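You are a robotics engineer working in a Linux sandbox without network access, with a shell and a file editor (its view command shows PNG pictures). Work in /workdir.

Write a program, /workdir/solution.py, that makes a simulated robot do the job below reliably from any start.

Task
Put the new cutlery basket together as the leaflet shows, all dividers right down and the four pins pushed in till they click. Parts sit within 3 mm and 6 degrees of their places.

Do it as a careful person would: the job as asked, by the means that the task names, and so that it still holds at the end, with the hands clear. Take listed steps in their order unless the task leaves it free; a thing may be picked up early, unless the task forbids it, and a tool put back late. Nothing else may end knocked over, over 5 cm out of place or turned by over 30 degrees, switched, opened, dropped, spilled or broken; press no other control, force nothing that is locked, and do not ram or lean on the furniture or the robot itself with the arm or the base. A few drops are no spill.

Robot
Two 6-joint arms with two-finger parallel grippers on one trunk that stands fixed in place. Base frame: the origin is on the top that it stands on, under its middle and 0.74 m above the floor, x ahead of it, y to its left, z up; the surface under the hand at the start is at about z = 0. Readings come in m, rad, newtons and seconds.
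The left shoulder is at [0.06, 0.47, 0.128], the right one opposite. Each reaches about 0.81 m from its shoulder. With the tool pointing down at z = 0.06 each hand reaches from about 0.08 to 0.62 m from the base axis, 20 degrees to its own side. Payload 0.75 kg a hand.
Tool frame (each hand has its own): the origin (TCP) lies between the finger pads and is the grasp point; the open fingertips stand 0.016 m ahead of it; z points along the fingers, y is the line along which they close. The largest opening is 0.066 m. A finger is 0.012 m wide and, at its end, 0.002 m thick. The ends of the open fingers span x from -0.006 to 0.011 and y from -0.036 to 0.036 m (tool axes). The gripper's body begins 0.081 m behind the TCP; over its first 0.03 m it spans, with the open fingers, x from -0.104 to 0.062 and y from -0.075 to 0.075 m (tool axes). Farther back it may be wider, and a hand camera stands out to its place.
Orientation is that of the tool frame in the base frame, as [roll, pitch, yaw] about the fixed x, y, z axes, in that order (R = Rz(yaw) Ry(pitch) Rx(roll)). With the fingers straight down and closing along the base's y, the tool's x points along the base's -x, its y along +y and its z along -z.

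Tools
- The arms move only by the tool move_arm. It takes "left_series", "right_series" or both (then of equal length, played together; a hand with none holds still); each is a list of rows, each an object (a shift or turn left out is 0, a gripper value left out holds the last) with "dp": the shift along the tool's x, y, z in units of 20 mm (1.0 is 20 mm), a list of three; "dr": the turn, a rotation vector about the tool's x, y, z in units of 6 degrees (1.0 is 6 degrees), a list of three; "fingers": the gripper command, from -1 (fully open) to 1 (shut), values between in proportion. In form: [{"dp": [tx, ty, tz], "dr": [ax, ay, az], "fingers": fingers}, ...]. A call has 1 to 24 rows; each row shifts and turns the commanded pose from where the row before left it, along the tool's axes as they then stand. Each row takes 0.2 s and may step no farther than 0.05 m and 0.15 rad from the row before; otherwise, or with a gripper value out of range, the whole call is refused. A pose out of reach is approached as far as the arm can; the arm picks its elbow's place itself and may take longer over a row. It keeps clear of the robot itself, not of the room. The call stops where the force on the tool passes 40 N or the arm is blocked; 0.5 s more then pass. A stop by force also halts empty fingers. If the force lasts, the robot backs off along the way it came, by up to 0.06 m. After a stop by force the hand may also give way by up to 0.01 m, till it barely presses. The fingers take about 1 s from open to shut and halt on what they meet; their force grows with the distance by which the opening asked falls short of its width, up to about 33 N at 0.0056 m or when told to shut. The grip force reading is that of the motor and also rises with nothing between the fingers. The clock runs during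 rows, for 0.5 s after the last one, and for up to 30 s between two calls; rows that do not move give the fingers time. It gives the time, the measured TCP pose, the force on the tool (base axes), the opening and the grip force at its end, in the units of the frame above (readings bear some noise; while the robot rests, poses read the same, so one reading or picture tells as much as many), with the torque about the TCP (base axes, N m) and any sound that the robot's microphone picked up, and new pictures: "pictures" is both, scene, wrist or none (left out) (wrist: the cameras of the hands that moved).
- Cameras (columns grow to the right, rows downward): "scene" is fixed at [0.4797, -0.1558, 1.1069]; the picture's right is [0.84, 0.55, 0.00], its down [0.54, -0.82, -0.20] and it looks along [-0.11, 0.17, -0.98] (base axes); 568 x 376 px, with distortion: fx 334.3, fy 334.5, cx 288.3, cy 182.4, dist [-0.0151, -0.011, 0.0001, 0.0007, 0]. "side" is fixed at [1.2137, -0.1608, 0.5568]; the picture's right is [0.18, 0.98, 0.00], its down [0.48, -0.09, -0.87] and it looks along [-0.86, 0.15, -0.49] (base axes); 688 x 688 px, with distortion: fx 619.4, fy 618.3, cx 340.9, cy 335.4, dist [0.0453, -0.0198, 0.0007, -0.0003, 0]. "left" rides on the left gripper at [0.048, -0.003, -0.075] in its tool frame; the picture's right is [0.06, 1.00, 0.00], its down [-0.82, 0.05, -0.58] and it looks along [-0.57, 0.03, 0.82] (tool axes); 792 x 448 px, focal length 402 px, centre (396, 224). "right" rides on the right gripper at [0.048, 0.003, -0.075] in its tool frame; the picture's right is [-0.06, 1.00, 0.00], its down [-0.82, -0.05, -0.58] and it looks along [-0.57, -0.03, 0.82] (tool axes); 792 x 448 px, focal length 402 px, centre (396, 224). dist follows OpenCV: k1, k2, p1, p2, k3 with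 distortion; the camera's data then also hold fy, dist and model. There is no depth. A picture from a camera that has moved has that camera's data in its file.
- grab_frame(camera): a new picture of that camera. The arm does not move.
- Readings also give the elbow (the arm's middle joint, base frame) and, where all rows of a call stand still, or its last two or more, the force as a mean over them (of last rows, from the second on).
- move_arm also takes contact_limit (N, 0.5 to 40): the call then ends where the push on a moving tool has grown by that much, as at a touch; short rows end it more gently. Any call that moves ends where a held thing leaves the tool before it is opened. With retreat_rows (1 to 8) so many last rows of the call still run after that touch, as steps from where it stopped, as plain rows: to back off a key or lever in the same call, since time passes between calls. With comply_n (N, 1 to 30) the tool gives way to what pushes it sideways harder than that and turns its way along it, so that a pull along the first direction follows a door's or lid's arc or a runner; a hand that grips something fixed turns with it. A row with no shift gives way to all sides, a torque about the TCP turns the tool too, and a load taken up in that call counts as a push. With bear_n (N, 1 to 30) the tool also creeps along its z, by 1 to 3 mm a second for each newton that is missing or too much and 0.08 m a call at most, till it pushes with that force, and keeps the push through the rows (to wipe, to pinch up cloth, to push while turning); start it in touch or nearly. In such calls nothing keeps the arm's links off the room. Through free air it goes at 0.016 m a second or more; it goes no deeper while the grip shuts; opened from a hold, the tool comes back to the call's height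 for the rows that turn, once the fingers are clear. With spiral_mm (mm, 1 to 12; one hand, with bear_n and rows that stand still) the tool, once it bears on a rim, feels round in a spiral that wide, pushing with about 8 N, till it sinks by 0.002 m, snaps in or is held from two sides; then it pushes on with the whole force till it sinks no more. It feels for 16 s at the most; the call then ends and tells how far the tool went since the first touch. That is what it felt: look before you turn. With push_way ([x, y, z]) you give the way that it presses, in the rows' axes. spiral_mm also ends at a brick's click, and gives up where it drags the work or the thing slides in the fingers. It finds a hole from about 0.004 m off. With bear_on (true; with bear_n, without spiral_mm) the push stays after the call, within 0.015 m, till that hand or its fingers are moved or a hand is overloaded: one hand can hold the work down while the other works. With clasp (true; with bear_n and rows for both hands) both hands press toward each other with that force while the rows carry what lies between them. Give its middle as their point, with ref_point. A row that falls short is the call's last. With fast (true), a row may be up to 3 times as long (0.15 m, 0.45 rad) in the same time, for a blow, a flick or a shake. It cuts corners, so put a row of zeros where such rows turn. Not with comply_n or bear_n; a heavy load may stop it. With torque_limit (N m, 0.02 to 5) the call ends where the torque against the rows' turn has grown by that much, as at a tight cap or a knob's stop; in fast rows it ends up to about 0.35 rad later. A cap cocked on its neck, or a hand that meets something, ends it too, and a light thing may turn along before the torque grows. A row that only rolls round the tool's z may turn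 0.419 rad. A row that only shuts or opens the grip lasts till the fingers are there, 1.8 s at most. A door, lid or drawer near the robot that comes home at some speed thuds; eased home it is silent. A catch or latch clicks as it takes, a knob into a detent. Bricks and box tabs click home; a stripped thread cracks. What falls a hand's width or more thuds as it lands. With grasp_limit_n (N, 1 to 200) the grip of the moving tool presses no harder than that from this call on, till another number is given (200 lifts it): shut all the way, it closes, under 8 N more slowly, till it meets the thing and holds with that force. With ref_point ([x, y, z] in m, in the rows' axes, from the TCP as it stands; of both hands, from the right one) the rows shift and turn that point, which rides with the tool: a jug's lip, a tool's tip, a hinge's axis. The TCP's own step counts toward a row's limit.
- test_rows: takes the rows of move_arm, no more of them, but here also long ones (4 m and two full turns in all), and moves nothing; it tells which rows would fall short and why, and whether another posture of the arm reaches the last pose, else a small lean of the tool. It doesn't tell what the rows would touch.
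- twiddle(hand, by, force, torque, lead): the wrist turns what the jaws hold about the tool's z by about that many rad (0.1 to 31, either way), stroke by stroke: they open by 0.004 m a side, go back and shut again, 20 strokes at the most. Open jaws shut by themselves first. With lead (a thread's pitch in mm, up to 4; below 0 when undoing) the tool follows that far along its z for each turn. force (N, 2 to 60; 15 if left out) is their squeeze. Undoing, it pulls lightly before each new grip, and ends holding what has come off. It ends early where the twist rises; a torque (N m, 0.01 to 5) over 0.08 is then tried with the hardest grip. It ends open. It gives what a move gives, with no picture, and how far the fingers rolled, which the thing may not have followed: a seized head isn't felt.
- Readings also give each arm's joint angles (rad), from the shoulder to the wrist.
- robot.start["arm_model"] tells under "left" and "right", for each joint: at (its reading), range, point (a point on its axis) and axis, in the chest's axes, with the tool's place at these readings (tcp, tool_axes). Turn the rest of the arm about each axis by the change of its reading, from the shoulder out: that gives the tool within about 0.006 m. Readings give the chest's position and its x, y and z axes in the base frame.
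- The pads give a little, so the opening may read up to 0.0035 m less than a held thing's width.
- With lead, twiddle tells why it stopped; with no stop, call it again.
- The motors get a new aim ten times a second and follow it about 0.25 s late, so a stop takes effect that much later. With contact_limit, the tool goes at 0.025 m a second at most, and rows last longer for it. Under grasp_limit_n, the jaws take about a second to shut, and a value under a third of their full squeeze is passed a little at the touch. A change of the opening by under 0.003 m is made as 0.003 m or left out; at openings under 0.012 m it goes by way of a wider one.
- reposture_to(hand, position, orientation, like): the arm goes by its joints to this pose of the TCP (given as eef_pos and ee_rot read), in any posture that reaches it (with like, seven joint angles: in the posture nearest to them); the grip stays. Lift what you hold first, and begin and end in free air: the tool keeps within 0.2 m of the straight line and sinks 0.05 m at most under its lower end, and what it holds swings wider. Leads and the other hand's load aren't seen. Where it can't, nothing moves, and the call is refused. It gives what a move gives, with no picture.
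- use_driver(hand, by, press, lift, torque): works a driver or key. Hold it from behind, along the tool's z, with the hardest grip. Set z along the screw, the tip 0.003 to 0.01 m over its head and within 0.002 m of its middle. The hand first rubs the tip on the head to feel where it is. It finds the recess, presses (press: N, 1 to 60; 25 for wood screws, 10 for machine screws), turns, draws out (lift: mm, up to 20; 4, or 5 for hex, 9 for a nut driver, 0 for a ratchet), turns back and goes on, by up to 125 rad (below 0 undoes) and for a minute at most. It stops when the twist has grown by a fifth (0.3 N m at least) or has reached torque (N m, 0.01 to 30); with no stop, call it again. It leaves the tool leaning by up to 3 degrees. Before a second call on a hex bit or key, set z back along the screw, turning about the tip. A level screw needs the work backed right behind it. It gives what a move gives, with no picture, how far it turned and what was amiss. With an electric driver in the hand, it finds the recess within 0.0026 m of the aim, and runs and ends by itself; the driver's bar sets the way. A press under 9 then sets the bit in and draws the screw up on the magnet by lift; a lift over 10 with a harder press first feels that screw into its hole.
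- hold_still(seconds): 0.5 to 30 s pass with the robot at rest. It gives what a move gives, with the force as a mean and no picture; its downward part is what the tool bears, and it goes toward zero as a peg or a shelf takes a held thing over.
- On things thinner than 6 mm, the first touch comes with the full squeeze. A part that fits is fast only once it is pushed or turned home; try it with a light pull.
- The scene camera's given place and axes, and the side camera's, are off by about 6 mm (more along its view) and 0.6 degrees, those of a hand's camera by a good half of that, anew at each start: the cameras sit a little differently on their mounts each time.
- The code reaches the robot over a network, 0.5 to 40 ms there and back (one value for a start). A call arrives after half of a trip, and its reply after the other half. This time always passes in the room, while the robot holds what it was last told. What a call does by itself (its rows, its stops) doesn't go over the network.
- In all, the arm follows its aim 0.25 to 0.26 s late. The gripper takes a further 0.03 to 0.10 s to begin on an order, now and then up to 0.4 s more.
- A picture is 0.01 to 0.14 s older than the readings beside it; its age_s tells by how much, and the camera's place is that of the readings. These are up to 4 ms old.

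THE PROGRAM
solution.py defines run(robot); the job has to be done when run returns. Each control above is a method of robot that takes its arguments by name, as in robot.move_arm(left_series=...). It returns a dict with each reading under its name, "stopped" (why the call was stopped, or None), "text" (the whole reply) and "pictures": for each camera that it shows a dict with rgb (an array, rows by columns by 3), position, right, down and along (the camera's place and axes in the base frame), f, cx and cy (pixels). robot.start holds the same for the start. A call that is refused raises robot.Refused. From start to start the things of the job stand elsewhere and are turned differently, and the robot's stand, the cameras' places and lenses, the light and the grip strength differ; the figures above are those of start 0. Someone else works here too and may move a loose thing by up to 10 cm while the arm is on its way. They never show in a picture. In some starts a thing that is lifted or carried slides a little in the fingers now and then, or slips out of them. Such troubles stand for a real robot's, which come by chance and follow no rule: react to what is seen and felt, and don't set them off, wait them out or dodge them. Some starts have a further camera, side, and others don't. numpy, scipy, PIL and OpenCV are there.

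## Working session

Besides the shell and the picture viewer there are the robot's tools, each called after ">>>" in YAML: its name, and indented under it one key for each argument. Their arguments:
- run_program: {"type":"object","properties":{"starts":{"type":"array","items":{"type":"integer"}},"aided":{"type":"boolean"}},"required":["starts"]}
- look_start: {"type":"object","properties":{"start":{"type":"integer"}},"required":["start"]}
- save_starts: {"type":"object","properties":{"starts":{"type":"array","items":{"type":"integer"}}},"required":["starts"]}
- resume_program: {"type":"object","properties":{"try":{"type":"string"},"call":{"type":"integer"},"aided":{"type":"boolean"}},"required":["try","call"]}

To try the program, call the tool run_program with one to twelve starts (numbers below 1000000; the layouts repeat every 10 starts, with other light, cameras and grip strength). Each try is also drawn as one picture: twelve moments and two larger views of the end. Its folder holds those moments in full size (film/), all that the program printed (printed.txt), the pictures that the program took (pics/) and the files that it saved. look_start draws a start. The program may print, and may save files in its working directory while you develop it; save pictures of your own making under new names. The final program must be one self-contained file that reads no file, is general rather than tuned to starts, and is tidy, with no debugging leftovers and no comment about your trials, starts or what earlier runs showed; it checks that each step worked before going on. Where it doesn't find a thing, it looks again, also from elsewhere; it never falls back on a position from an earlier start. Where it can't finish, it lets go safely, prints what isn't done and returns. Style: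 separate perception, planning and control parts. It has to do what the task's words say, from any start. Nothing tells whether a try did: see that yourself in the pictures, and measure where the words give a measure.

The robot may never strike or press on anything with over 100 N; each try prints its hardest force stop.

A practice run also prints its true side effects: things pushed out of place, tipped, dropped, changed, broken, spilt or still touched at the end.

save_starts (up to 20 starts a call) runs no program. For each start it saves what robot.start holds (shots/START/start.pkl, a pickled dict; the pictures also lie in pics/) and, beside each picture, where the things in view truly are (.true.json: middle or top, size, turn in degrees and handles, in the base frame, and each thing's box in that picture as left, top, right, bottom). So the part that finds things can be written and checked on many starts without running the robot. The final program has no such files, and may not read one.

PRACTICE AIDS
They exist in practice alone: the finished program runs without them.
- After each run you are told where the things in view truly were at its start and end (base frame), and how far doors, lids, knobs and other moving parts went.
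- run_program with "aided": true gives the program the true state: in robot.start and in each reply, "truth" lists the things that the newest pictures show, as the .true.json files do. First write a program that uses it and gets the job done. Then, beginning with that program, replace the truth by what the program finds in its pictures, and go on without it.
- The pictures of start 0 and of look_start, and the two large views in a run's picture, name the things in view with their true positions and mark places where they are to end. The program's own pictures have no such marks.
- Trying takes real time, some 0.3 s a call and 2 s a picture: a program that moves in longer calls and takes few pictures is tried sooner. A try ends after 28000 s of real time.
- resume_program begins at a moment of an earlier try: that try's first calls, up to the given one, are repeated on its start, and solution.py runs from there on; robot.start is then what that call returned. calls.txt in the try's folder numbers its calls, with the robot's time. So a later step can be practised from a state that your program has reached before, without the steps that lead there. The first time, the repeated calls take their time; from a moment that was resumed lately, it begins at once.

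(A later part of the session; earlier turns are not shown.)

```bash
cd /workdir && cat dev/src/30_plan.py
```

```text
# ======================================================================================
# Planning: grips, routes and viewpoints, all in true joint angles
# ======================================================================================

def leaning(yaw, tilt):
    """The tool's axes with the fingers pointing down and leaning by tilt toward the heading yaw."""
    return rot(yaw * Z) @ rot(-tilt * Y) @ np.diag([-1.0, 1, -1])


def grips(places, tilts):
    """Ways to hold a part from rows of cost, grasp point and heading; leaning costs extra."""
    return [(cost + (tilt / 35) ** 2, pose(point, leaning(yaw * DEG, tilt * DEG)))
            for cost, point, yaw in places for tilt in tilts]


class Handling:
    """How one kind of part is gripped and seated.

    seats: its poses in the basket's frame; holds: (cost, pose of the tool in the part's frame);
    waist: the point on its axis by which it is picked up if it has fallen over;
    spots: where its top may be pressed; width and opening: of the fingers;
    entry: the way from first engagement down to the seat;
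    short: how far above the seat it is let go, to be pressed home until it clicks;
    slack: how far its underside may be off, along and about its axes (mm, degrees), when it goes in.
    """

    def __init__(self, shape, seats, holds, spots, width, opening, entry, slack, short=0, waist=None):
        self.shape, self.seats, self.holds = shape, seats, holds
        self.low_holds = [] if waist is None else [
            (cost, hold @ pose(-11.5 * Z)) for cost, hold in grips([(0, waist * Z, 0)], range(50, 91, 10))]
        self.spots = [np.r_[spot, shape.half[2]] for spot in spots]
        self.width, self.opening, self.entry, self.short = width, opening, entry, short
        self.slack = np.array(slack) * np.repeat([1, DEG], 3)
        self.turns = [pose(turn=angle * DEG * Z) for angle in range(0, 360, 15 if shape.is_round else 180)]
        self.foot = pose(-shape.half[2] * Z)


def corner_seats(height):
    return [pose((*corner, height)) for corner in CORNERS]


STEPS = [
    Handling(LONG, [pose((0, y, FLOOR_TOP + 25)) for y in LONG_SLOTS],
             grips([(abs(x) / 30, (x, 0, 19), 0) for x in (-45, -20, 20, 45)], range(-10, 51, 10)),
             spots=[(-98, 0), (98, 0)], width=4, opening=26, entry=55, slack=(1.2, 0.8, 4, 2, 0.9, 0.3)),
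    Handling(SHORT, [pose((x, 0, FLOOR_TOP + 25), np.pi / 2 * Z) for x in SHORT_SLOTS],
             grips([(abs(x) // 50, (x, 0, 19), 0) for x in (-76, -26, 26, 76)], range(-10, 41, 5)),
             spots=[(-76, 0), (76, 0)], width=4, opening=26, entry=55, slack=(1.0, 0.8, 4, 2, 1.0, 0.4)),
    Handling(POST, corner_seats(75), grips([(0, (0, 0, 19), 0)], range(0, 51, 10)),
             spots=[(0, 0)], width=18, opening=40, entry=10, slack=(0.6, 0.6, 4, 1.5, 1.5, 30), waist=15),
    Handling(RIM, [pose(104 * Z)],
             grips([(0, (0, 105, 11), yaw) for yaw in (0, 180)] + [(1, (135, 0, 11), yaw) for yaw in (90, 270)],
                   range(0, 41, 10)),
             spots=CORNERS, width=6, opening=28, entry=6, slack=(0.7, 0.7, 4, 0.7, 0.6, 0.25)),
    Handling(PIN, corner_seats(82), grips([(0, (0, 0, 39), 0)], range(0, 81, 10)),
             spots=[(0, 0)], width=20, opening=40, entry=76, slack=(0.9, 0.9, 4, 1.2, 1.2, 30), short=52, waist=38),
]
HANDLING = {handling.shape.name: handling for handling in STEPS}
APPROACH = 55
END_FOR_END = pose(turn=np.pi * X)


def hand_spheres(gap):
    """Rows of middle and radius that cover the gripper and its camera, in the tool's frame."""
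    rows = [(0, y, -100, 24) for y in (-55, -28, 0, 28, 55)] + [(x, 0, -100, 25) for x in (-80, -45)]
    rows += [(48, 0, -92, 24), (48, 0, -120, 26), (0, 0, -135, 36), (0, 0, -170, 34)]
    for back in (1, 5, 10, 16, 24, 34, 46, 61, 78):
        radius = 1 + 0.21 * back
        for x in np.linspace(radius - 5 - 0.16 * back, 6 + 0.2 * back - radius, 3 if back < 16 else 2):
            rows += [(x, side * (gap / 2 + radius), FINGERTIP - back, radius) for side in (-1, 1)]
    return np.array(rows, float)


# Spheres on the upper arm as (along, forward, aside, radius), and on the forearm as (along, aside, radius).
UPPER_ARM = np.array([(along, 0, aside, 12) for along in range(20, 261, 20) for aside in (-14, 14)]
                     + [(300, forward, aside, 33) for forward in (5, 60) for aside in (-38, 0, 38)], float)
FOREARM = np.array([(45, -30, 28), (45, 30, 28), (90, 0, 28), (125, 0, 26), (160, 0, 28), (200, 0, 42), (235, 0, 38),
                    (270, 0, 32), (300, 0, 36)], float)


def arm_spheres(link, q, hand):
    """Rows of middle and radius that cover the upper arm, the forearm and the given hand, in this order."""
    tool, points, axes = link.forward(q)
    along = rot(-np.arctan2(link.CRANK, link.UPPER) * axes[1]) @ unit(points[2] - points[1])
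    upper = points[1] + UPPER_ARM[:, :3] @ np.array([along, np.cross(axes[1], along), axes[1]])
    fore = points[2] + FOREARM[:, :2] @ np.array([unit(points[4] - points[2]), axes[1]])
    return np.c_[np.vstack([upper, fore, carry(tool, hand[:, :3])]), np.r_[UPPER_ARM[:, 3], FOREARM[:, 2], hand[:, 3]]]


def sphere_gaps(spheres, others):
    return (cdist(spheres[:, :3], others[:, :3]) - others[:, 3]).min(1) - spheres[:, 3]


class Room:
    """One arm, with what it holds, among the things that it has to keep clear of."""
    MARGIN, ARM_MARGIN = 18, 25

    def __init__(self, belief, fixtures, leaflet_margin, hand, gap=None, leave_out=(), other_arm=None):
        self.link, self.other_arm = belief.links[hand], other_arm
        self.solids = Solids(fixtures + [(part, belief.pose(part)) for part in belief.parts
                                         if part.parent != hand and part not in leave_out])
        self.floor = min([BOARD_TOP] + [carry(belief.pose(part), part.shape.points)[:, 2].min()
                                        for part in leave_out if not belief.is_upright(part)])
        is_leaflet = np.array([part.shape is LEAFLET for part in self.solids.owners])[self.solids.owner]
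        self.margins = leaflet_margin * is_leaflet[:, None]
        self.hand = hand_spheres(belief.gap[hand] if gap is None else gap)
        load = belief.held(hand)
        if load is not None and load not in leave_out:
            points = carry(belief.relative(load, hand)[0], load.shape.points[::len(load.shape.points) // 90 + 1])
            self.hand = np.vstack([self.hand, np.c_[points, np.zeros(len(points))]])

    def usable(self, q):
        """Whether a posture keeps away from the joints' ends, a straight elbow or wrist, and the waist's axis."""
        return (q is not None and q[2] > 0.55 and q[4] > 0.35 and self.link.extension(q) > 80
                and np.all(q > self.link.limits[:, 0] + 0.15) and np.all(q < self.link.limits[:, 1] - 0.15))

    def spheres(self, q):
        return arm_spheres(self.link, q, self.hand)

    def gaps(self, spheres):
        """How far each sphere keeps from the things, the board, its own upper arm and the other arm."""
        gaps = np.minimum((self.solids.distances(spheres[:, :3]) - self.margins).min(0), spheres[:, 2] - self.floor)
        gaps -= spheres[:, 3]
        hand, own = slice(-len(self.hand), None), np.vstack([spheres[:len(UPPER_ARM)], np.r_[self.link.shoulder - 60 * Z, 70]])
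        gaps[hand] = np.minimum(gaps[hand], sphere_gaps(spheres[hand], own) - 2 * self.ARM_MARGIN)
        if self.other_arm is not None:
            gaps = np.minimum(gaps, sphere_gaps(spheres, self.other_arm) - self.ARM_MARGIN)
        return gaps

    def effort(self, tools):
        """How awkward it is for the arm to take these poses of the tool; infinite if it cannot."""
        postures = [self.link.inverse(tool) for tool in tools]
        if not all(self.usable(q) for q in postures):
            return np.inf
        clearance = min(self.gaps(self.spheres(q)).min() for q in postures)
        if clearance < 1:
            return np.inf
        q = postures[0]
        return (3 / clearance + 0.8 * q[3] ** 2 + 0.05 * q[5] ** 2
                + 0.15 / (q[2] - 0.45) + 0.15 / (q[4] - 0.25) + 20 / (self.link.extension(q) - 60))

    def steps(self, corners):
        """Postures along straight lines in the joints' space, about 25 mm of the tool's way apart."""
        path = [corners[0]]
        for a, b in zip(corners, corners[1:]):
            way = max(np.linalg.norm((self.link.jacobian(q, self.link.forward(q)[0][:3, 3]) @ (b - a)).reshape(2, 3), axis=1)
                      @ (1, 150) for q in (a, (a + b) / 2, b))
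            path += list(np.linspace(a, b, int(way / 25) + 2)[1:])
        return path

    def route(self, start, goal):
        """A clear way between two postures, or None. Near its ends it may pass as close as they do."""
        ends = [(spheres[:, :3], self.gaps(spheres)) for spheres in map(self.spheres, (start, goal))]

        def clear(q):
            spheres = self.spheres(q)
            needed = np.min([gaps - 1 + margin / 90 * np.linalg.norm(spheres[:, :3] - places, axis=1)
                             for places, gaps in ends], axis=0)
            wanted = np.where(np.arange(len(spheres)) < len(UPPER_ARM), margin / 3, margin)
            return np.all(self.gaps(spheres) >= np.minimum(needed, wanted))

        def detours():
            yield []
            for lift in (0.1, 0.2, 0.35, 0.55):
                for up in (np.array([0, -1, 0, 0, 0, 0]), np.array([0, -0.6, -1, 0, 1, 0])):
                    yield from ([(start + goal) / 2 + lift * up], [start + lift * up], [goal + lift * up],
                                [start + lift * up, goal + lift * up])
            rng = np.random.default_rng(0)
            for _ in range(250):
                yield list(np.array([start, goal]) + rng.normal((0, -0.3, -0.1, 0, 0, 0), 0.3, (2, 6)))

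        for margin, vias in itertools.product((self.MARGIN, self.MARGIN / 2), detours()):
            if all(self.usable(q) and clear(q) for q in vias):
                path = self.steps([start, *vias, goal])
                if all(clear(q) for q in path[1:-1:3] + path[2:-1:3] + path[3:-1:3]):
                    return path[1:]
        return None


class Planner:
    """Chooses hands, grips and viewpoints from what the filter holds."""

    def __init__(self, belief):
        self.belief, self.basket = belief, None
        self.leaflet, self.leaflet_margin, self.empty_holders = None, 14, []

    def fixtures(self):
        return [(Part(TRUNK), np.eye(4))] + ([] if self.leaflet is None else [(Part(LEAFLET), self.leaflet)])

    def holders(self, parts):
        """The pegs and blocks in which some parts stand."""
        return [(Part(HOLDERS[part.shape]), self.belief.pose(part)) for part in parts
                if part.shape in HOLDERS and part.parent is None and self.belief.is_upright(part)]

    def excess(self, part, seat):
        """How far the highest and the lowest corner of a part stand above where a seat would have them."""
        frame = self.belief.relative(part, self.basket)[0]
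        heights = frame[2, 3] - seat[2, 3] + block(*[(-half, half) for half in part.shape.half[:2]], [0]) @ frame[2, :3]
        return heights.max(), heights.min()

    def height(self, part, seat):
        return np.mean(self.excess(part, seat))

    def occupant(self, handling, seat):
        """The part that stands in a seat, right down or not, or None."""
        for part in self.belief.of_shape(handling.shape):
            frame = self.belief.relative(part, self.basket)[0]
            if (part.parent is self.basket and np.hypot(*(frame - seat)[:2, 3]) < 6
                    and self.excess(part, seat)[1] < handling.entry - 2):
                return part
        return None

    def in_open(self, points):
        """Which points lie neither in the basket nor behind the leaflet."""
        is_open = (np.abs(carry(inv(self.belief.pose(self.basket)), points)[:, :2]) > CORNERS[0]).any(1)
        if self.leaflet is not None:
            x, y, _ = carry(inv(self.leaflet), points).T
            is_open &= (np.abs(x) > LEAFLET.half[0] + 30) | (y < -20)
        return is_open

    def has_room(self, part):
        """Whether a loose part could be where it is believed to be without cutting into anything."""
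        frame = self.belief.pose(part)
        others = [(other, self.belief.pose(other)) for other in self.belief.parts if other is not part]
        gap = Solids(self.fixtures() + others).distances(carry(frame, part.shape.points[::5])).min()
        return self.in_open(frame[None, :3, 3])[0] and gap > (0 if self.belief.is_upright(part) else -3)

    def room(self, hand, **options):
        fixtures = self.fixtures() + self.empty_holders + self.holders(self.belief.parts)
        return Room(self.belief, fixtures, self.leaflet_margin, hand, **options)

    def body(self, hand, postures=None):
        """The spheres of an arm and its load, as it stands or in all of the given postures."""
        room = self.room(hand)
        return np.vstack([room.spheres(q) for q in postures or [self.belief.angles(hand)]])

    def rest(self, hand):
        """A posture straight ahead of the shoulder, high above the table."""
        link = self.belief.links[hand]
        return link.inverse(pose(link.shoulder + (300, 0, 230), leaning(0, 15 * DEG)))

    @staticmethod
    def best_turn(room, turns, frame, hold, lift):
        """The effort and the turn with which a part that lies at frame is best held like this."""
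        efforts = [room.effort([tool, raised(tool, lift), tool @ pose(-APPROACH * Z)])
                   for tool in (frame @ turn @ hold for turn in turns)]
        return min(efforts), turns[int(np.argmin(efforts))]

    def seat_turn(self, hand, part, seat, hold):
        handling = HANDLING[part.shape.name]
        room = self.room(hand, gap=handling.width + 12, leave_out=[part, self.occupant(handling, seat) or part])
        frame = raised(self.belief.pose(self.basket) @ seat, handling.short)
        return self.best_turn(room, handling.turns, frame, hold, handling.entry - handling.short + 25)

    def grip_turn(self, hand, part, hold):
        handling = HANDLING[part.shape.name]
        turns = handling.turns
        if part.shape is POST and not self.belief.is_upright(part):
            turns = turns + [END_FOR_END @ turn for turn in turns]
        room = self.room(hand, gap=handling.opening, leave_out=[part])
        return self.best_turn(room, turns, self.belief.pose(part), hold, self.lift(part))

    def lift(self, part):
        """How far a part has to rise before it is free."""
        return HANDLING[part.shape.name].entry + 15 if part.parent is self.basket else 60

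    def transfers(self, parts, seats):
        """For each seat the best (cost, part, hand, hold, seat) with which one of the parts gets there, or None."""
        handling, best = HANDLING[parts[0].shape.name], [None] * len(seats)
        holds = handling.holds if self.belief.is_upright(parts[0]) else handling.low_holds
        for hand, (cost, hold) in itertools.product(HANDS, holds):
            seating = [self.seat_turn(hand, parts[0], seat, hold)[0] for seat in seats]
            for part in parts if np.isfinite(seating).any() else []:
                gripping, turn = self.grip_turn(hand, part, hold)
                for k, total in enumerate(cost + gripping + np.array(seating)):
                    if total < (best[k][0] if best[k] else np.inf):
                        best[k] = total, part, hand, turn @ hold, seats[k]
        return best

    def next_transfer(self, handling, loose):
        """The part, hand, hold and seat that come next: a fallen part, else whatever serves the most awkward seat.

        A seat that no loose part can reach is served from another seat that one can reach.
        """
        fallen = [part for part in loose if not self.belief.is_upright(part)]
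        loose, free = fallen or loose, [seat for seat in handling.seats if not self.occupant(handling, seat)]
        options = self.transfers(loose, free)
        beyond = [seat for seat, transfer in zip(free, options) if transfer is None]
        if beyond and not handling.short and not (fallen and any(options)):
            movable = [part for seat in handling.seats
                       if (part := self.occupant(handling, seat)) and self.transfers(loose, [seat])[0]]
            if movable and any(relays := self.transfers(movable, beyond)):
                options = relays
        if not any(options):
            raise Cramped(f"no arm can bring a {handling.shape.name} to its place")
        return (min if fallen else max)(filter(None, options), key=lambda transfer: transfer[0])[1:]

    def pressing(self, part, spot, height):
        """The hand and the pose of its tool with which the shut fingertips bear on a spot, coming from a height."""
        options = []
        for hand, tilt in itertools.product(HANDS, range(0, 51, 10)):
            room = self.room(hand, gap=0, leave_out=[part])
            for yaw in range(0, 360, 15):
                turn = leaning(yaw * DEG, tilt * DEG)
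                tool = pose(spot - turn @ (FINGER_WIDTH / 2 * (tilt > 0), 0, FINGERTIP), turn)
                options.append((room.effort([tool, raised(tool, height + APPROACH)]) + (tilt / 25) ** 2, hand, tool))
        effort, hand, tool = min(options, key=lambda option: option[0])
        if effort == np.inf:
            raise Cramped(f"no arm can press a {part.shape.name} down")
        return hand, tool

    def viewpoints(self, hand, points, other_arm, across=None, unlike=(), distance=220, elevation=50):
        """Postures from which a hand's camera sees some points well, as (cost, posture), the best first.

        across: a level direction that is best seen from the side; unlike: places to look from no more.
        """
        room, now = self.room(hand, other_arm=other_arm), self.belief.angles(hand)
        eye, middle, found = self.belief.relative((hand, "eye"), hand)[0], points.mean(0), []
        line_of_sight = eye[:3, :3] @ unit(np.array([0, -0.3, 1]))
        squint = np.arctan2(-line_of_sight[0], line_of_sight[2])
        postures = [now]
        for yaw, rise, far in itertools.product(range(0, 360, 15), (30, 45, 60, 75), (180, 240, 310, 400, 500)):
            turn = leaning(yaw * DEG, (90 - rise) * DEG - squint)
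            postures.append(room.link.inverse(pose(middle - turn @ (far * line_of_sight + eye[:3, 3]), turn)))
        for q in filter(room.usable, postures):
            spheres = room.spheres(q)
            from_trunk = (np.hypot(*spheres[:, :2].T) - spheres[:, 3]).min()
            if room.link.extension(q) < 150 or from_trunk < 110 or room.gaps(spheres).min() < room.MARGIN:
                continue
            camera = room.link.forward(q)[0] @ eye
            seen, rays = carry(inv(camera), points), points - camera[:3, 3]
            aside, below = np.abs(seen[:, 0]) / np.maximum(seen[:, 2], 1), seen[:, 1] / np.maximum(seen[:, 2], 1)
            inside = (aside < 0.9) & (below > -0.53) & (below < np.where(aside < 0.25, 0.4, -0.17))
            sight = camera[:3, 3] + np.linspace(0.2, 0.9, 12)[:, None, None] * rays
            open_air = sphere_gaps(np.c_[sight.reshape(-1, 3), np.zeros(12 * len(rays))], other_arm) > 4
            visible = inside & open_air.reshape(12, -1).all(0) & (room.solids.cast(camera[:3, 3], rays)[0] > 0.9)
            way = middle - camera[:3, 3]
            cost = (4 * (1 - visible.mean()) + 1.5 * abs(np.log(np.linalg.norm(way) / distance))
                    + abs(np.arcsin(-unit(way)[2]) / DEG - elevation) / 40 + 0.3 * q[3] ** 2
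                    + 0.15 * np.linalg.norm(q - now) + 0.3 * (q is not now))
            cost += sum(2.5 * ramp(unit(way) @ unit(middle - place), 0.6, 1) for place in unlike)
            if across is not None:
                cost += 1.2 * (unit(way[:2]) @ unit(across[:2])) ** 2
            if visible.mean() > 0.3:
                found.append((cost, q))
        return sorted(found, key=lambda entry: entry[0])
```

```bash
cd /workdir && cat dev/src/40_control.py
```

```text
# ======================================================================================
# Control: soft joints with friction, driven through the rows of move_arm
# ======================================================================================

class Arm:
    """Moves one arm to true joint angles, leading each joint by what its sag and friction take."""
    STIFFNESS = np.array([45, 265, 230, 10, 40, 10])
    SAG = np.array([0, 3.0, 2.6, 0, 0, 0]) * 1e-3
    SCATTER = np.array([2.0, 2.5, 2.5, 1.5, 2.0, 1.5]) * 1e-3
    FULL_OPENING = 66

    def __init__(self, robot, belief, hand):
        self.robot, self.belief, self.hand, self.link = robot, belief, hand, belief.links[hand]
        self.centre, self.band = np.zeros(6), np.array([4, 12, 8, 3.5, 4.5, 4.5]) * 1e-3
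        self.command, self.clicks = None, 0

    def call(self, tool, **arguments):
        """Uses one of the robot's tools. After a stop the robot's command is no longer known."""
        try:
            reply = tool(**arguments)
        except self.robot.Refused as refusal:
            self.command = None
            raise Trouble(f"the {self.hand} arm refused: {refusal}") from refusal
        self.belief.read(reply)
        self.clicks += any(sound in str(reply.get("heard")) for sound in ("snap", "click"))
        if reply["stopped"] or "out of reach" in reply["text"]:
            self.command = None
            raise Trouble(f"the {self.hand} arm was stopped: {reply['stopped'] or 'out of reach'}")
        if "arm leant on" in reply["text"]:
            raise Brushed(f"the {self.hand} arm brushed against something")

    def neutral(self, q):
        """The command under which the joints would stand at q if they had no friction."""
        reading = q - self.belief.joint_errors(self.hand, q - self.belief.joint_errors(self.hand, q)[0])[0]
        return reading - self.SAG * self.link.weight_torques(reading) + self.centre

    def lead(self):
        return self.command - self.neutral(self.belief.angles(self.hand))

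    def take_over(self):
        """Gives the arm a known command, a little above where it stands, unless it has one."""
        if self.command is None:
            now = self.belief.angles(self.hand)
            self.command = self.neutral(now - (0, 0.04, 0, 0, 0, 0))
            tool = self.link.forward(self.command)[0]
            with contextlib.suppress(Trouble):
                self.call(self.robot.reposture_to, hand=self.hand, position=(tool[:3, 3] / 1000).tolist(),
                          orientation=Rotation.from_matrix(tool[:3, :3]).as_euler("xyz").tolist(),
                          like=np.insert(now, 2, 0).tolist())
        if self.command is None:
            self.command = self.belief.q[self.hand]

    def send(self, commands, pause=1):
        """Sends commands for the joints as rows."""
        rows, tool = [], self.link.forward(self.command)[0]
        for before, command in zip([self.command, *commands], commands):
            way = np.linalg.norm(log(inv(tool) @ self.link.forward(command)[0]).reshape(2, 3), axis=1)
            for q in np.linspace(before, command, int((way / (40, 0.13)).max()) + 2)[1:]:
                after = self.link.forward(q)[0]
                step, tool = log(inv(tool) @ after), after
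                rows.append({"dp": (step[:3] / 20).tolist(), "dr": (step[3:] / (6 * DEG)).tolist()})
        rows += [{"dp": [0, 0, 0]}] * pause
        self.command = commands[-1]
        for first in range(0, len(rows), 24):
            self.call(self.robot.move_arm, **{self.hand + "_series": rows[first:first + 24]})

    def follow(self, path, free=True):
        """Goes through postures. In free air, it learns the sag and the friction from where it ends."""
        self.take_over()
        q, lead = self.belief.angles(self.hand), np.clip(self.lead(), -1.3 * self.band, 1.3 * self.band)
        way, commands = np.zeros(6), []
        for goal in path:
            moves = np.abs(goal - q) > 0.0007
            way, q = np.where(moves, np.sign(goal - q), way), np.where(moves, goal, q)
            commands.append(self.neutral(q) + np.where(way, way * self.band, lead))
        before = self.belief.q[self.hand]  # DEV
        self.send(commands)
        SERVO.append((self.hand, free, before, self.belief.q[self.hand], self.command, way, self.centre, self.band, q - self.belief.angles(self.hand)))  # DEV
        if free:
            miss = np.clip(self.lead() - way * self.band, -0.008, 0.008) * np.abs(way)
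            self.centre = np.clip(self.centre + 0.35 * miss, -0.025, 0.025)
            self.band = np.clip(self.band + 0.15 * way * miss, 0.001, 0.02)

    def slide(self, tool, free=True):
        """Goes to a pose of the tool along a straight line."""
        self.take_over()
        start = self.belief.pose(self.hand)
        motion = log(inv(start) @ tool)
        shares = np.linspace(0, 1, int(np.linalg.norm(motion[:3]) / 8 + np.linalg.norm(motion[3:]) / 0.05) + 2)[1:]
        path = [self.link.inverse(start @ pose(*(share * motion).reshape(2, 3))) for share in shares]
        if any(q is None for q in path):
            raise Trouble(f"the {self.hand} arm does not reach far enough")
        self.follow(path, free)

    def error(self, tool, focus, slack):
        """How far a frame that rides with the tool is from where a pose of the tool would put it, in slacks."""
        return log(inv(self.belief.pose(self.hand) @ focus) @ tool @ focus) / slack

    def settle(self, tool, focus, slack, tries=8):
        """Works off the error in small steps, each with those joints that promise the least; gives what is left."""
        for _ in range(tries):
            error, q = self.error(tool, focus, slack), self.belief.angles(self.hand)
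            if np.linalg.norm(error) < 0.8:
                break
            frame = self.belief.pose(self.hand) @ focus
            slopes = np.kron(np.eye(2), frame[:3, :3].T) @ self.link.jacobian(q, frame[:3, 3]) / slack[:, None]
            options = []
            for joints in itertools.product((0, 1), repeat=6):
                used = slopes * joints
                step = np.linalg.solve(used.T @ used + np.eye(6) / 0.08 ** 2, used.T @ error)
                options.append((np.sum((error - used @ step) ** 2) + 0.5 * np.sum((used * self.SCATTER) ** 2), step))
            step = min(options, key=lambda option: option[0])[1]
            if np.abs(step).max() < 0.001:
                break
            self.follow([q + step])
        note("   settle", _, self.error(tool, focus, slack))  # DEV
        return np.linalg.norm(self.error(tool, focus, slack))

    def push(self, tool, force):
        """Aims at a pose of the tool and, beyond it, at a force (N, base axes) on the fingertips."""
        self.take_over()
        q = self.link.inverse(tool)
        torques = force @ self.link.jacobian(q, carry(tool, FINGERTIP * Z))[:3] / 1000
        lead = torques / self.STIFFNESS + np.tanh(torques / self.STIFFNESS / 0.004) * self.band
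        self.send(list(np.linspace(self.command, self.neutral(q) + lead, 3)[1:]), pause=2)

    def fingers(self, opening):
        """Opens or shuts the fingers. They do so even where the robot gives up its command for the arm."""
        with contextlib.suppress(Trouble):
            self.call(self.robot.move_arm, **{self.hand + "_series": [{"fingers": 1 - 2 * opening / self.FULL_OPENING}]})

    def is_empty(self):
        """Whether the fingers have shut on nothing."""
        return self.belief.gap[self.hand] < 1


class Crew:
    """Moves both arms along planned routes, each clear of the other."""

    def __init__(self, robot, belief, planner):
        self.belief, self.planner = belief, planner
        self.arms = {hand: Arm(robot, belief, hand) for hand in HANDS}

    def move(self, hand, goal):
        """Takes an arm to a posture, round the other arm."""
        if np.abs(goal - self.belief.angles(hand)).max() < 0.01:
            return
        self.arms[hand].take_over()
        path = self.planner.room(hand, other_arm=self.planner.body(OTHER[hand])).route(self.belief.angles(hand), goal)
        if path is None:
            raise Trouble(f"there is no clear way for the {hand} arm")
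        note("  move", hand, len(path), where(self.belief.links[hand].forward(goal)[0]))  # DEV
        self.arms[hand].follow(path)

    def rest(self, hand):
        """Draws an arm back and up, then swings it away from the work."""
        rest = self.planner.rest(hand)
        with contextlib.suppress(Trouble):
            self.move(hand, np.r_[self.belief.angles(hand)[0], rest[1:]])
        self.move(hand, rest)

    def go(self, hand, *tools):
        """Takes the tool to the first pose, with the other arm out of the way of all."""
        room, postures = self.planner.room(hand), [self.belief.links[hand].inverse(tool) for tool in tools]
        if any(q is None for q in postures):
            raise Trouble(f"the {hand} arm does not reach far enough")
        sweep = self.planner.body(hand, room.steps([self.belief.angles(hand), *postures])[1:])
        if sphere_gaps(sweep, self.planner.body(OTHER[hand])).min() < Room.ARM_MARGIN + 10:
            self.move(OTHER[hand], self.planner.rest(OTHER[hand]))
        self.move(hand, postures[0])

    def watch(self, hands, points, onward=(), **wishes):
        """Aims the camera of one of the hands at some points; gives that hand, or None.

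        onward: postures that the other arm is going to take.
        """
        options = []
        for hand in hands:
            other = self.planner.body(OTHER[hand], [self.belief.angles(OTHER[hand]), *onward])
            options += [(cost, hand, q) for cost, q in self.planner.viewpoints(hand, points, other, **wishes)[:3]]
        for cost, hand, q in sorted(options, key=lambda option: option[0]):
            note("  watch", hand, round(cost, 1))  # DEV
            with contextlib.suppress(Trouble):
                self.move(hand, q)
                return hand
        return None
```

```bash
cd /workdir && cat dev/src/50_job.py
```

```text
class Insertion:
    """Brings the part in a hand to its seat, lowers it in and lets go, while the other hand's camera looks on."""
    HOVER, ATTEMPTS = 6, 6
    CARRIED, MOVED, TOUCHED = spread((2, 0.3, 2), (1, 3, 0.5)), spread((0.3, 0.1, 0.3), (0.1, 0.3, 0.1)), \
        spread((1, 0.3, 1), (1, 2, 0.5))  # how far the part may have shifted in the fingers

    def __init__(self, job, hand, part, seat):
        self.belief, self.planner, self.crew, self.scout = job.belief, job.planner, job.crew, job.scout
        self.hand, self.part, self.arm = hand, part, job.crew.arms[hand]
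        self.handling, self.observer = HANDLING[part.shape.name], None
        self.seat = seat @ self.planner.seat_turn(hand, part, seat, self.belief.relative(hand, part)[0])[1]
        self.first = self.belief.relative(hand, part)[0]  # DEV

    def place(self, height):
        """The pose of the part at a height above its seat."""
        return raised(self.belief.pose(self.planner.basket) @ self.seat, height)

    def tool(self, height):
        return self.place(height) @ self.belief.relative(self.hand, self.part)[0]

    def posture(self, height, aside=np.zeros(3)):
        q = self.arm.link.inverse(pose(aside) @ self.tool(height))
        if q is None:
            raise Trouble(f"the {self.hand} arm does not reach far enough")
        return q

    def height(self):
        return self.planner.height(self.part, self.seat)

    def nod(self, height):
        """The turn of the shoulder alone that lowers every corner of the part by at least a height."""
        q = self.posture(self.handling.entry)
        corners = self.belief.corners(self.part, self.place(self.handling.entry))
        return np.eye(6)[1] * height / min(abs(self.arm.link.jacobian(q, point)[2, 1]) for point in corners)

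    def observe(self, across):
        """Sets the other hand's camera to see the part's entry, and a level direction from the side."""
        corners = self.belief.corners(self.part, self.place(self.handling.entry + self.HOVER))
        self.observer = self.crew.watch([OTHER[self.hand]], corners, [self.posture(self.handling.short)], across=across,
                                        elevation=40, distance=200 if self.part.shape.is_round else 280)

    def line_of_sight(self, hand):
        return self.belief.pose(self.part)[:3, 3] - self.belief.eye(hand)

    def look(self, slip):
        """Measures where the part is in the fingers and over the basket."""
        if self.arm.is_empty():
            raise Trouble(f"a {self.part.shape.name} has slipped out of the fingers")
        self.belief.loosen(self.part, slip, self.hand)
        self.belief.square(self.part)
        if not self.scout.see(self.part, (self.observer, self.hand), spread((8, 0.5, 8), (1, 10, 1)), self.hand):
            self.observe(self.line_of_sight(self.observer or self.hand))
            if not self.scout.see(self.part, (self.observer, self.hand), spread((15, 1, 15), (2, 25, 2)), self.hand):
                raise Trouble(f"the {self.part.shape.name} in the fingers is not to be seen")
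        if not self.planner.basket.is_checked:
            raise Trouble("the basket is not where it was")
        note("   off", log(inv(self.seat) @ self.belief.relative(self.part, self.planner.basket)[0]) / spread(1, 1), round(self.doubt(), 1), "hold", log(inv(self.first) @ self.belief.relative(self.hand, self.part)[0]) / spread(1, 1))  # DEV

    def doubt(self):
        """How unsure it is where the part's underside is, sideways and in slacks."""
        at_foot = adjoint(inv(self.handling.foot))[:2] / self.handling.slack[:2, None]
        return np.sqrt(np.linalg.eigvalsh(at_foot @ self.belief.doubt(self.part, self.planner.basket) @ at_foot.T)[-1])

    def align(self, aside):
        """Sets the part just above its entry, so that a nod of the shoulder takes it in."""
        slack, may_move = self.handling.slack, True
        for number in range(6):
            hover = self.arm.link.forward(self.posture(self.handling.entry - 1, aside) - self.nod(self.HOVER + 1))[0]
            focus = self.belief.relative(self.part, self.hand)[0] @ self.handling.foot
            error = np.linalg.norm(self.arm.error(hover, focus, slack))
            if number and may_move and self.doubt() > 0.8:
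                may_move = False
                self.observe(self.line_of_sight(self.observer or self.hand))
            elif number and error < 1.2:
                return
            else:
                if error > 4:
                    self.arm.slide(hover)
                if self.arm.settle(hover, focus, slack) < 1.5 and number and error < 2.5:
                    return
            self.look(self.MOVED)

    def enter(self):
        """Nods the part in and tells whether it has gone in."""
        self.arm.follow([self.belief.angles(self.hand) + self.nod(self.height() - self.handling.entry + 7)], free=False)
        note("   entered", round(self.height() - self.handling.entry, 1))  # DEV
        self.belief.loosen(self.planner.basket, spread((0.5, 0.5, 0.1), (0.05, 0.05, 0.1)))
        self.look(self.TOUCHED)
        return self.planner.excess(self.part, self.seat)[0] < self.handling.entry - 2

    def lower(self):
        """Slides the part down until it is deep enough or goes no farther."""
        while (before := self.height()) > self.handling.short + 0.5:
            step = min(12, before - self.handling.short + 3)
            self.arm.slide(self.tool(before - step), free=False)
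            note("   lowered", round(self.height(), 1), LAST[self.hand + "_force"])  # DEV
            if before - self.height() < 0.3 * step:
                return

    def release(self):
        part, basket, fall = self.part, self.planner.basket, min(self.height(), 10)
        self.belief.attach(part, basket)
        part.is_checked = False
        self.arm.fingers(self.handling.width + 14)
        self.belief.loosen(part, spread((1, 1, 2 + abs(fall)), 1 + part.shape.is_round))
        self.belief.loosen(basket, spread((1, 1, 0.1), (0.05, 0.05, 0.3)))
        self.arm.slide(self.belief.pose(self.hand) @ pose(-APPROACH * Z))
        self.arm.fingers(Arm.FULL_OPENING)
        self.scout.see(part, (self.observer, self.hand), spread((5, 5, 10 + abs(self.height())), 5))
        note("  seated", log(inv(self.seat) @ self.belief.relative(part, basket)[0]) / spread(1, 1))  # DEV

    def run(self):
        entry = self.handling.entry
        self.crew.go(self.hand, self.tool(entry + 25), self.tool(self.handling.short))
        self.observe(self.line_of_sight(self.hand) if self.part.shape.is_round else self.place(0)[:3, 0])
        self.look(self.CARRIED)
        for attempt in range(self.ATTEMPTS):
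            self.align(rot(2.4 * attempt * Z) @ X * (attempt > 1) * 0.4 * attempt)
            if self.enter():
                break
            self.arm.slide(raised(self.belief.pose(self.hand), entry + self.HOVER + 4 - self.height()), free=False)
            self.observe(self.line_of_sight(self.observer or self.hand))
            self.look(self.TOUCHED)
        else:
            raise Trouble(f"a {self.part.shape.name} does not go in")
        try:
            self.lower()
        except Trouble:
            if self.height() > entry - 4:
                raise
        self.release()


class Job:
    """Picks, seats, presses and checks the parts in the leaflet's order."""
    GRIP_SLACK = spread((2.0, 1.3, 2.0), (1.5, 2.5, 1.2))
    RIGHT_DOWN, TOLERANCE = 1.5, 3
    MOST_FORCE, MOST_PRESSES, MOST_TROUBLES = 31, 6, 8

    def __init__(self, robot):
        self.belief = Belief(robot.start)
        self.planner = Planner(self.belief)
        self.crew = Crew(robot, self.belief, self.planner)
        self.scout = Scout(robot, self.belief, self.planner, self.crew)
        self.origin = self.goal = None

    def pick(self, part, hand, hold):
        """Grips a part and lifts it free."""
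        handling, arm, lift = HANDLING[part.shape.name], self.crew.arms[hand], self.planner.lift(part)
        if hold[2, 3] < 0:
            self.belief.relabel(part, END_FOR_END)
            hold = END_FOR_END @ hold

        def grip(back=0):
            return self.belief.pose(part) @ hold @ pose(-back * Z)

        self.crew.go(hand, grip(APPROACH), grip(), raised(grip(), lift))
        arm.fingers(Arm.FULL_OPENING)
        moved = spread((10, 10, 1), (1, 1, 5)) if self.belief.is_upright(part) else spread((1, 10, 10), (10, 1, 1))
        if not self.scout.see(part, [hand], moved):
            if not self.scout.inspect(part):
                self.scout.lose(part)
                raise Trouble(f"a {part.shape.name} is not where it was")
            self.crew.go(hand, grip(APPROACH), grip(), raised(grip(), lift))
        arm.fingers(handling.opening)
        if np.linalg.norm(arm.error(grip(APPROACH), np.eye(4), self.GRIP_SLACK)) > 5:
            arm.slide(grip(APPROACH))
        arm.slide(grip())
        arm.settle(grip(), np.eye(4), self.GRIP_SLACK, 4)
        self.scout.see(part, [hand])
        arm.settle(grip(), np.eye(4), self.GRIP_SLACK, 5)
        arm.fingers(0)
        note("  gripped", round(self.belief.gap[hand], 1), log(inv(hold) @ self.belief.relative(hand, part)[0]) / spread(1, 1))  # DEV
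        if not 0.5 * handling.width < self.belief.gap[hand] < handling.width + 3:
            arm.fingers(handling.opening)
            arm.slide(self.belief.pose(hand) @ pose(-APPROACH * Z))
            raise Trouble(f"the fingers missed a {part.shape.name}")
        self.origin, part.is_checked, part.hold = self.belief.pose(part), True, hold
        self.planner.empty_holders += self.planner.holders([part])
        self.belief.attach(part, hand)
        self.belief.loosen(part, spread((0.7, 2, 0.7), (2, 1, 2)), hand)
        self.belief.square(part)
        arm.slide(raised(self.belief.pose(hand), lift), free=False)

    def press(self, part, seat):
        """Pushes a part's highest spot down with the shut fingertips. Later presses also lean it to one side."""
        handling, basket = HANDLING[part.shape.name], self.planner.basket
        spot = max(handling.spots, key=lambda point: carry(self.belief.pose(part), point)[2])
        seat = min((seat @ turn for turn in handling.turns),
                   key=lambda turned: np.linalg.norm(turned - self.belief.relative(part, basket)[0]))
        planned, start = carry(self.belief.pose(basket) @ seat, spot), self.planner.excess(part, seat)[0]
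        sideways = rot(2.4 * part.presses * Z) @ X * 3 * (part.presses > 1)
        part.presses += 1
        hand, tool = self.planner.pressing(part, planned, start)
        arm, tip = self.crew.arms[hand], pose(carry(inv(tool), planned))
        note("  press", hand, "tilt", round(np.arccos(-tool[2, 2]) / DEG))  # DEV
        self.crew.go(hand, raised(tool, start + APPROACH), tool)
        self.scout.see(part, [hand])
        arm.fingers(0)
        home = carry(self.belief.pose(basket) @ seat, spot)
        way = carry(self.belief.pose(part), spot) - home

        def line(height):
            """From the spot's home to where it passes a height; a leaning pin comes upright on the way."""
            return np.r_[way[:2] * ramp(height, 10, max(way[2], 11)), height]

        def aim(shift):
            return pose(home + shift - planned) @ tool

        arm.slide(aim(line(way[2] + 4)))
        arm.settle(aim(line(way[2] + 4)), tip, spread((1.2, 1.2, 3), 4))
        force, clicks, now, trim = 2, arm.clicks, line(way[2] + 4), np.zeros(3)
        with contextlib.suppress(Trouble):
            while arm.clicks == clicks and (handling.short or now[2] > 0.3):
                before, goal = now[2], max(now[2] - 8, -1)
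                if force + before - goal > self.MOST_FORCE:
                    break
                arm.push(aim(line(goal) + trim), sideways - force * Z)
                now = (self.belief.pose(hand) @ tip)[:3, 3] - home
                note("   push", round(force), now, LAST[hand + "_force"])  # DEV
                drift = now - line(now[2])
                trim -= 0.7 * (drift - np.clip(drift, -1.5, 1.5))
                force += np.clip(0.6 * (now[2] - goal), 0, 3) + 1.5 * (before - now[2] < 1)
                if now[2] < -5:
                    break
        part.has_clicked |= arm.clicks > clicks
        if part.shape.is_round:
            self.belief.reset(part, basket, raised(seat, np.clip(now[2], 0, way[2])), spread((1, 1, 2), 1))
        else:
            self.belief.loosen(part, spread((1, 1, start), (1, 3, 0.5)))
        self.belief.loosen(basket, spread((1, 1, 0.1), (0.05, 0.05, 0.3)))
        part.is_checked = False
        arm.slide(raised(self.belief.pose(hand), APPROACH), free=False)
        arm.fingers(Arm.FULL_OPENING)
        self.scout.see(part, [hand], spread((3, 3, 6 + start / 2), 3))
        part.is_checked |= part.has_clicked
        note("  pressed", way, np.array(self.planner.excess(part, seat)))  # DEV

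    def is_home(self, part, seat, tolerance):
        """Whether a part is right down in its seat and, if it is one that clicks, has clicked."""
        if HANDLING[part.shape.name].short:
            return part.has_clicked and self.planner.height(part, seat) < 2 * self.TOLERANCE
        return self.planner.excess(part, seat)[0] < tolerance

    def advance(self, handling):
        """Does the next thing that a step of the leaflet needs; tells whether there was any."""
        basket, parts = self.planner.basket, self.belief.of_shape(handling.shape)
        if basket is None or not (basket.is_checked or self.scout.inspect(basket)):
            self.scout.survey()
            return True
        for part in parts:
            if part.parent in HANDS:
                Insertion(self, part.parent, part, self.goal).run()
                return True
            if part.parent is basket and not part.is_checked and not self.scout.inspect(part):
                self.scout.lose(part)
                raise Trouble(f"a {part.shape.name} is not where it was put")
        occupants = [self.planner.occupant(handling, seat) for seat in handling.seats]
        for part, seat in zip(occupants, handling.seats):
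            if part and not self.is_home(part, seat, self.TOLERANCE if part.presses else self.RIGHT_DOWN):
                if part.presses < self.MOST_PRESSES:
                    self.press(part, seat)
                    return True
                if not handling.short:
                    raise Trouble(f"a {part.shape.name} does not go right down")
        if all(occupants):
            return False
        if len(parts) < len(handling.seats):
            self.scout.find()
        seated = [self.planner.occupant(handling, seat) for seat in handling.seats]
        loose = [part for part in self.belief.of_shape(handling.shape) if part not in seated]
        if seated != occupants:
            return True
        if not loose:
            raise Trouble(f"a {handling.shape.name} was not found")
        part, hand, hold, self.goal = self.planner.next_transfer(handling, loose)
        note(part.shape.name, hand, where(self.belief.pose(part)), "->", self.goal[:2, 3], "tilt", round(np.arccos(-hold[2, 2]) / DEG))  # DEV
        self.pick(part, hand, hold)
        return True

    def recover(self):
        """Raises both hands clear of the work, and forgets a part that they have lost."""
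        for hand, arm in self.crew.arms.items():
            part = self.belief.held(hand)
            if part and arm.is_empty():
                self.scout.lose(part)
            with contextlib.suppress(Trouble):
                if self.belief.pose(hand)[2, 3] < 220:
                    arm.slide(raised(self.belief.pose(hand), 30), free=False)
        for hand, arm in self.crew.arms.items():
            with contextlib.suppress(Trouble):
                if not self.belief.held(hand):
                    self.crew.rest(hand)
                    arm.fingers(Arm.FULL_OPENING)

    def build(self, handling):
        """Does one step of the leaflet, trying again what goes wrong; tells whether it is done."""
        troubles = 0
        for _ in range(60):
            checkpoint(self, handling)  # DEV
            try:
                if not self.advance(handling):
                    return True
            except (Trouble, ValueError, cv2.error) as trouble:
                print(f"Trouble: {trouble}.")
                note("TROUBLE", trouble, "" if isinstance(trouble, Trouble) else traceback.format_exc()[-900:])  # DEV
                troubles += 1
                change = {Brushed: 6, Cramped: -5}.get(type(trouble), 0)
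                self.planner.leaflet_margin = max(self.planner.leaflet_margin + change, 0)
                self.recover()
                if troubles == self.MOST_TROUBLES:
                    break
        return False

    def put_back(self, hand):
        """Sets a part that cannot be seated down where it was taken from."""
        part, arm = self.belief.held(hand), self.crew.arms[hand]
        handling, tool = HANDLING[part.shape.name], self.origin @ self.belief.relative(hand, part)[0]
        self.crew.go(hand, raised(tool, handling.entry + 15), tool)
        arm.settle(raised(tool, handling.entry + 15), np.eye(4), self.GRIP_SLACK / 2)
        arm.slide(tool, free=False)
        self.belief.attach(part, None)
        arm.fingers(handling.opening)
        arm.slide(self.belief.pose(hand) @ pose(-APPROACH * Z))

    def unfinished(self):
        """How many parts of each kind are not home."""
        return {step.shape.name: sum(
            self.planner.basket is None or not (part := self.planner.occupant(step, seat))
            or not self.is_home(part, seat, self.TOLERANCE) for seat in step.seats) for step in STEPS}

    def work(self):
        for handling in STEPS:
            if not self.build(handling):
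                break
        for hand in filter(self.belief.held, HANDS):
            with contextlib.suppress(Trouble):
                self.put_back(hand)
        self.recover()
        left = [f"{count} x {name}" for name, count in self.unfinished().items() if count]
        print("Not in place: " + ", ".join(left) + "." if left else "The basket is put together; all four pins clicked.")


def run(robot):
    return dev_run(robot)  # DEV
    Job(robot).work()
```

```bash
cd /workdir && cat dev/mock.py | cut -c1-220; cat dev/ed.py; ls runs | tail -12 | tr '\n' ' '
```

```text
"""kinematic mock to exercise the job's logic: python3 mock.py START [fault...]"""
import os;os.environ['REPLAY']='1';os.environ.setdefault('LOUD','')
from lib import *
S=sol_dev
class Mock:
    class Refused(Exception): pass
    def __init__(s,n,faults):
        s.start=pickle.load(open(f'/workdir/shots/{n}/start.pkl','rb'));s.f=faults;s.n=0
        s.links={h:Linkage(s.start,h) for h in HANDS};s.cmd={h:read_tool(s.start,h) for h in HANDS};s.T=dict(s.cmd);s.gap={h:66. for h in HANDS}
        b=Belief(s.start);known(b);s.things=[[p.shape,b.pose(p),None] for p in b.parts]+[[BASKET,BF,None]];s.heard=None;s.picks=0
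    def pose(s,t): return t[1] if t[2] is None else s.T[t[2]]@t[1]
    def reply(s,**k):
        r=dict(stopped=None,text='',pictures={},heard=s.heard);s.heard=None
        for h in HANDS: r.update({h+'_eef_pos':s.T[h][:3,3]/1e3,h+'_ee_rot':Rotation.from_matrix(s.T[h][:3,:3]).as_euler('xyz'),h+'_finger_gap':s.gap[h]/1e3,h+'_force':[0,0,0]})
        r.update(k);return r
    def settle(s,h):
        L=s.links[h];q=L.inverse(s.cmd[h]);q0=L.inverse(s.T[h]);q=q+Arm.SAG*L.weight_torques(q);band=np.array([4,12,8,3.5,4.5,4.5])*1e-3
        s.T[h]=L.forward(np.clip(q0,q-band,q+band))[0]
        if s.gap[h]==0:
            tip=carry(s.T[h],16*Z)
            for t in s.things:
                if t[0] is PIN and np.hypot(*(t[1][:2,3]-tip[:2]))<12 and t[1][2,3]>94 and tip[2]<t[1][2,3]+44:
                    t[1][2,3]=max(94,tip[2]-44)
                    if t[1][2,3]==94: s.heard='snap'
    def reposture_to(s,hand,position,orientation,like):
        s.cmd[hand]=pose(1e3*np.array(position),Rotation.from_euler('xyz',orientation).as_matrix());s.settle(hand);return s.reply()
    def move_arm(s,**k):
        (h,rows),=[(n[:-7],r) for n,r in k.items()];s.n+=1
        assert 1<=len(rows)<=24
        if s.n in s.f.get('stop',()): s.cmd[h]=s.T[h];return s.reply(stopped='force')
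        for r in rows:
            if 'fingers' in r:
                g=(1-r['fingers'])*33;s.gap[h]=g
                for t in s.things[:-1]:
                    if g>0 and t[2]==h:
                        t[1],t[2]=s.pose(t),None
                        if t[1][2,2]<-.8: t[1]=t[1]@END_FOR_END
                        if t[0] is PIN and t[1][2,3]>141: t[1][2,3]=140
                        if t[0] is not PIN: t[1][2,3]=max(t[1][2,3],{RIM:116,POST:87}.get(t[0],42)) if abs(t[1][2,3]-{RIM:116,POST:87}.get(t[0],42))<4 else t[1][2,3]
                    elif g==0 and Solids([(Part(t[0]),s.pose(t))]).distances(carry(s.T[h],[0*Z,10*Z])).min()<3:
                        t[1],t[2]=inv(s.T[h])@s.pose(t),h;s.gap[h]=HANDLING[t[0].name].width-1;s.picks+=1;s.was=s.pose(t);s.since=s.n
            else:
                assert np.linalg.norm(r['dp'])<=2.5 and np.linalg.norm(r.get('dr',[0]))*6*DEG<=.15
                s.cmd[h]=s.cmd[h]@pose(20*np.array(r['dp']),6*DEG*np.array(r.get('dr',[0,0,0])));s.settle(h)
        for t in s.things:
            if t[2]==h and s.picks in s.f.get('slip',()) and s.n==s.since+1: t[1],t[2]=raised(s.was,0)@pose((0,0,0)),None;s.gap[h]=0.;s.picks+=100
            if t[2]==h and s.picks in s.f.get('drop',()) and s.n==s.since+1:
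                s.f['drop']=[k for k in s.f['drop'] if k!=s.picks];s.gap[h]=0.
                t[1],t[2]=Bp(*s.f.get('at',(200,-150))[:2],12)@pose(turn=s.f.get('yaw',[0])[0]*DEG*Z)@(pose(9*Z,90*DEG*Y) if t[0] is POST else pose(7.2*Z,85*DEG*Y)),None
        if s.gap[h]==0 and s.n==getattr(s,"since",-9)+1: s.cmd[h]=s.T[h];s.picks%=100;s.f['slip']=[k for k in s.f.get('slip',()) if k!=s.picks];return s.reply(stopped='lost')
        if s.picks>100: s.picks-=100;s.f['slip']=[k for k in s.f['slip'] if k!=s.picks]
        if s.n in s.f.get('move',()): s.things[7][1]=pose((0,-70,0))@s.things[7][1] if False else Bp(215,-170,37)
        return s.reply()
    def grab_frame(s,camera): return s.reply(pictures={camera:s.start['pictures'][camera]})
def patch(M):
    def match(b,part):
        c=[(np.linalg.norm(M.pose(t)[:3,3]-b.pose(part)[:3,3]),k) for k,t in enumerate(M.things) if t[0] is part.shape];d,k=min(c)
        if d>25 or abs(M.pose(M.things[k])[:3,2]@b.pose(part)[:3,2])<.8: return None
        T=M.pose(M.things[k]);return min((T@F@pose(turn=a*DEG*Z) for F in ([np.eye(4),END_FOR_END] if part.shape is POST else [np.eye(4)]) for a in (range(0,360,2) if part.shape.is_round else (0,180))),key=lambda U:np.li
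    def fit(s,view,part,start=None):
        b=s.belief
        if not view.shows(carry(b.relative(part,(view.hand,'eye'))[0],part.shape.points[::3])).sum()>4: return None
        T=match(b,part)
        if T is None: return .1
        b.constrain(part,(view.hand,'eye'),inv(M.T[view.hand]@b.mount[view.hand])@T,spread(.3,.2));return .9
    S.Tracker.fit=fit
    def lock(s,view,basket):
        b=s.belief;b.constrain(basket,None,match(b,basket),spread(.1,.01));basket.is_checked=True;return True
    S.Tracker.lock_on=lock
    S.find_standing=lambda shape,view,*a:[M.pose(t).copy() for t in M.things if t[0] is shape and t[2] is None and t[1][2,2]>.8 and (view.hand or shape is not POST)]
    S.find_lying=lambda shape,view,c:[M.pose(t).copy() for t in M.things if t[0] is shape and t[2] is None and abs(t[1][2,2])<.5 and np.linalg.norm(t[1][:2,3]-c[:2])<200]
if __name__=='__main__':
    F={a.split('=')[0]:[int(x) for x in a.split('=')[1].split(',')] for a in sys.argv[2:] if '=' in a}
    M=Mock(int(sys.argv[1]),F);patch(M);job=dev_run(M)
    os.makedirs('/workdir/runs/999_mock',exist_ok=True);open('/workdir/runs/999_mock/notes.txt','w').write('\n'.join(S.NOTES));print(S.NOTES[-1][-900:],M.n)
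def sub(f,a,b,n=1):
    p='/workdir/dev/src/'+f;s=open(p).read();assert s.count(a)==n or (n==0 and a in s),(f,a,s.count(a));open(p,'w').write(s.replace(a,b))
def between(f,a,z,b):
    """replace from a up to (not including) z"""
    p='/workdir/dev/src/'+f;s=open(p).read();assert s.count(a)==1,(f,a,s.count(a));i=s.index(a);j=s.index(z,i+1) if z else len(s);open(p,'w').write(s[:i]+b+s[j:])
016_start53 016_start65 016_start88 017_start101 017_start102 017_start103 017_start104 017_start105 017_start106 017_start108 017_start109 999_mock 
```

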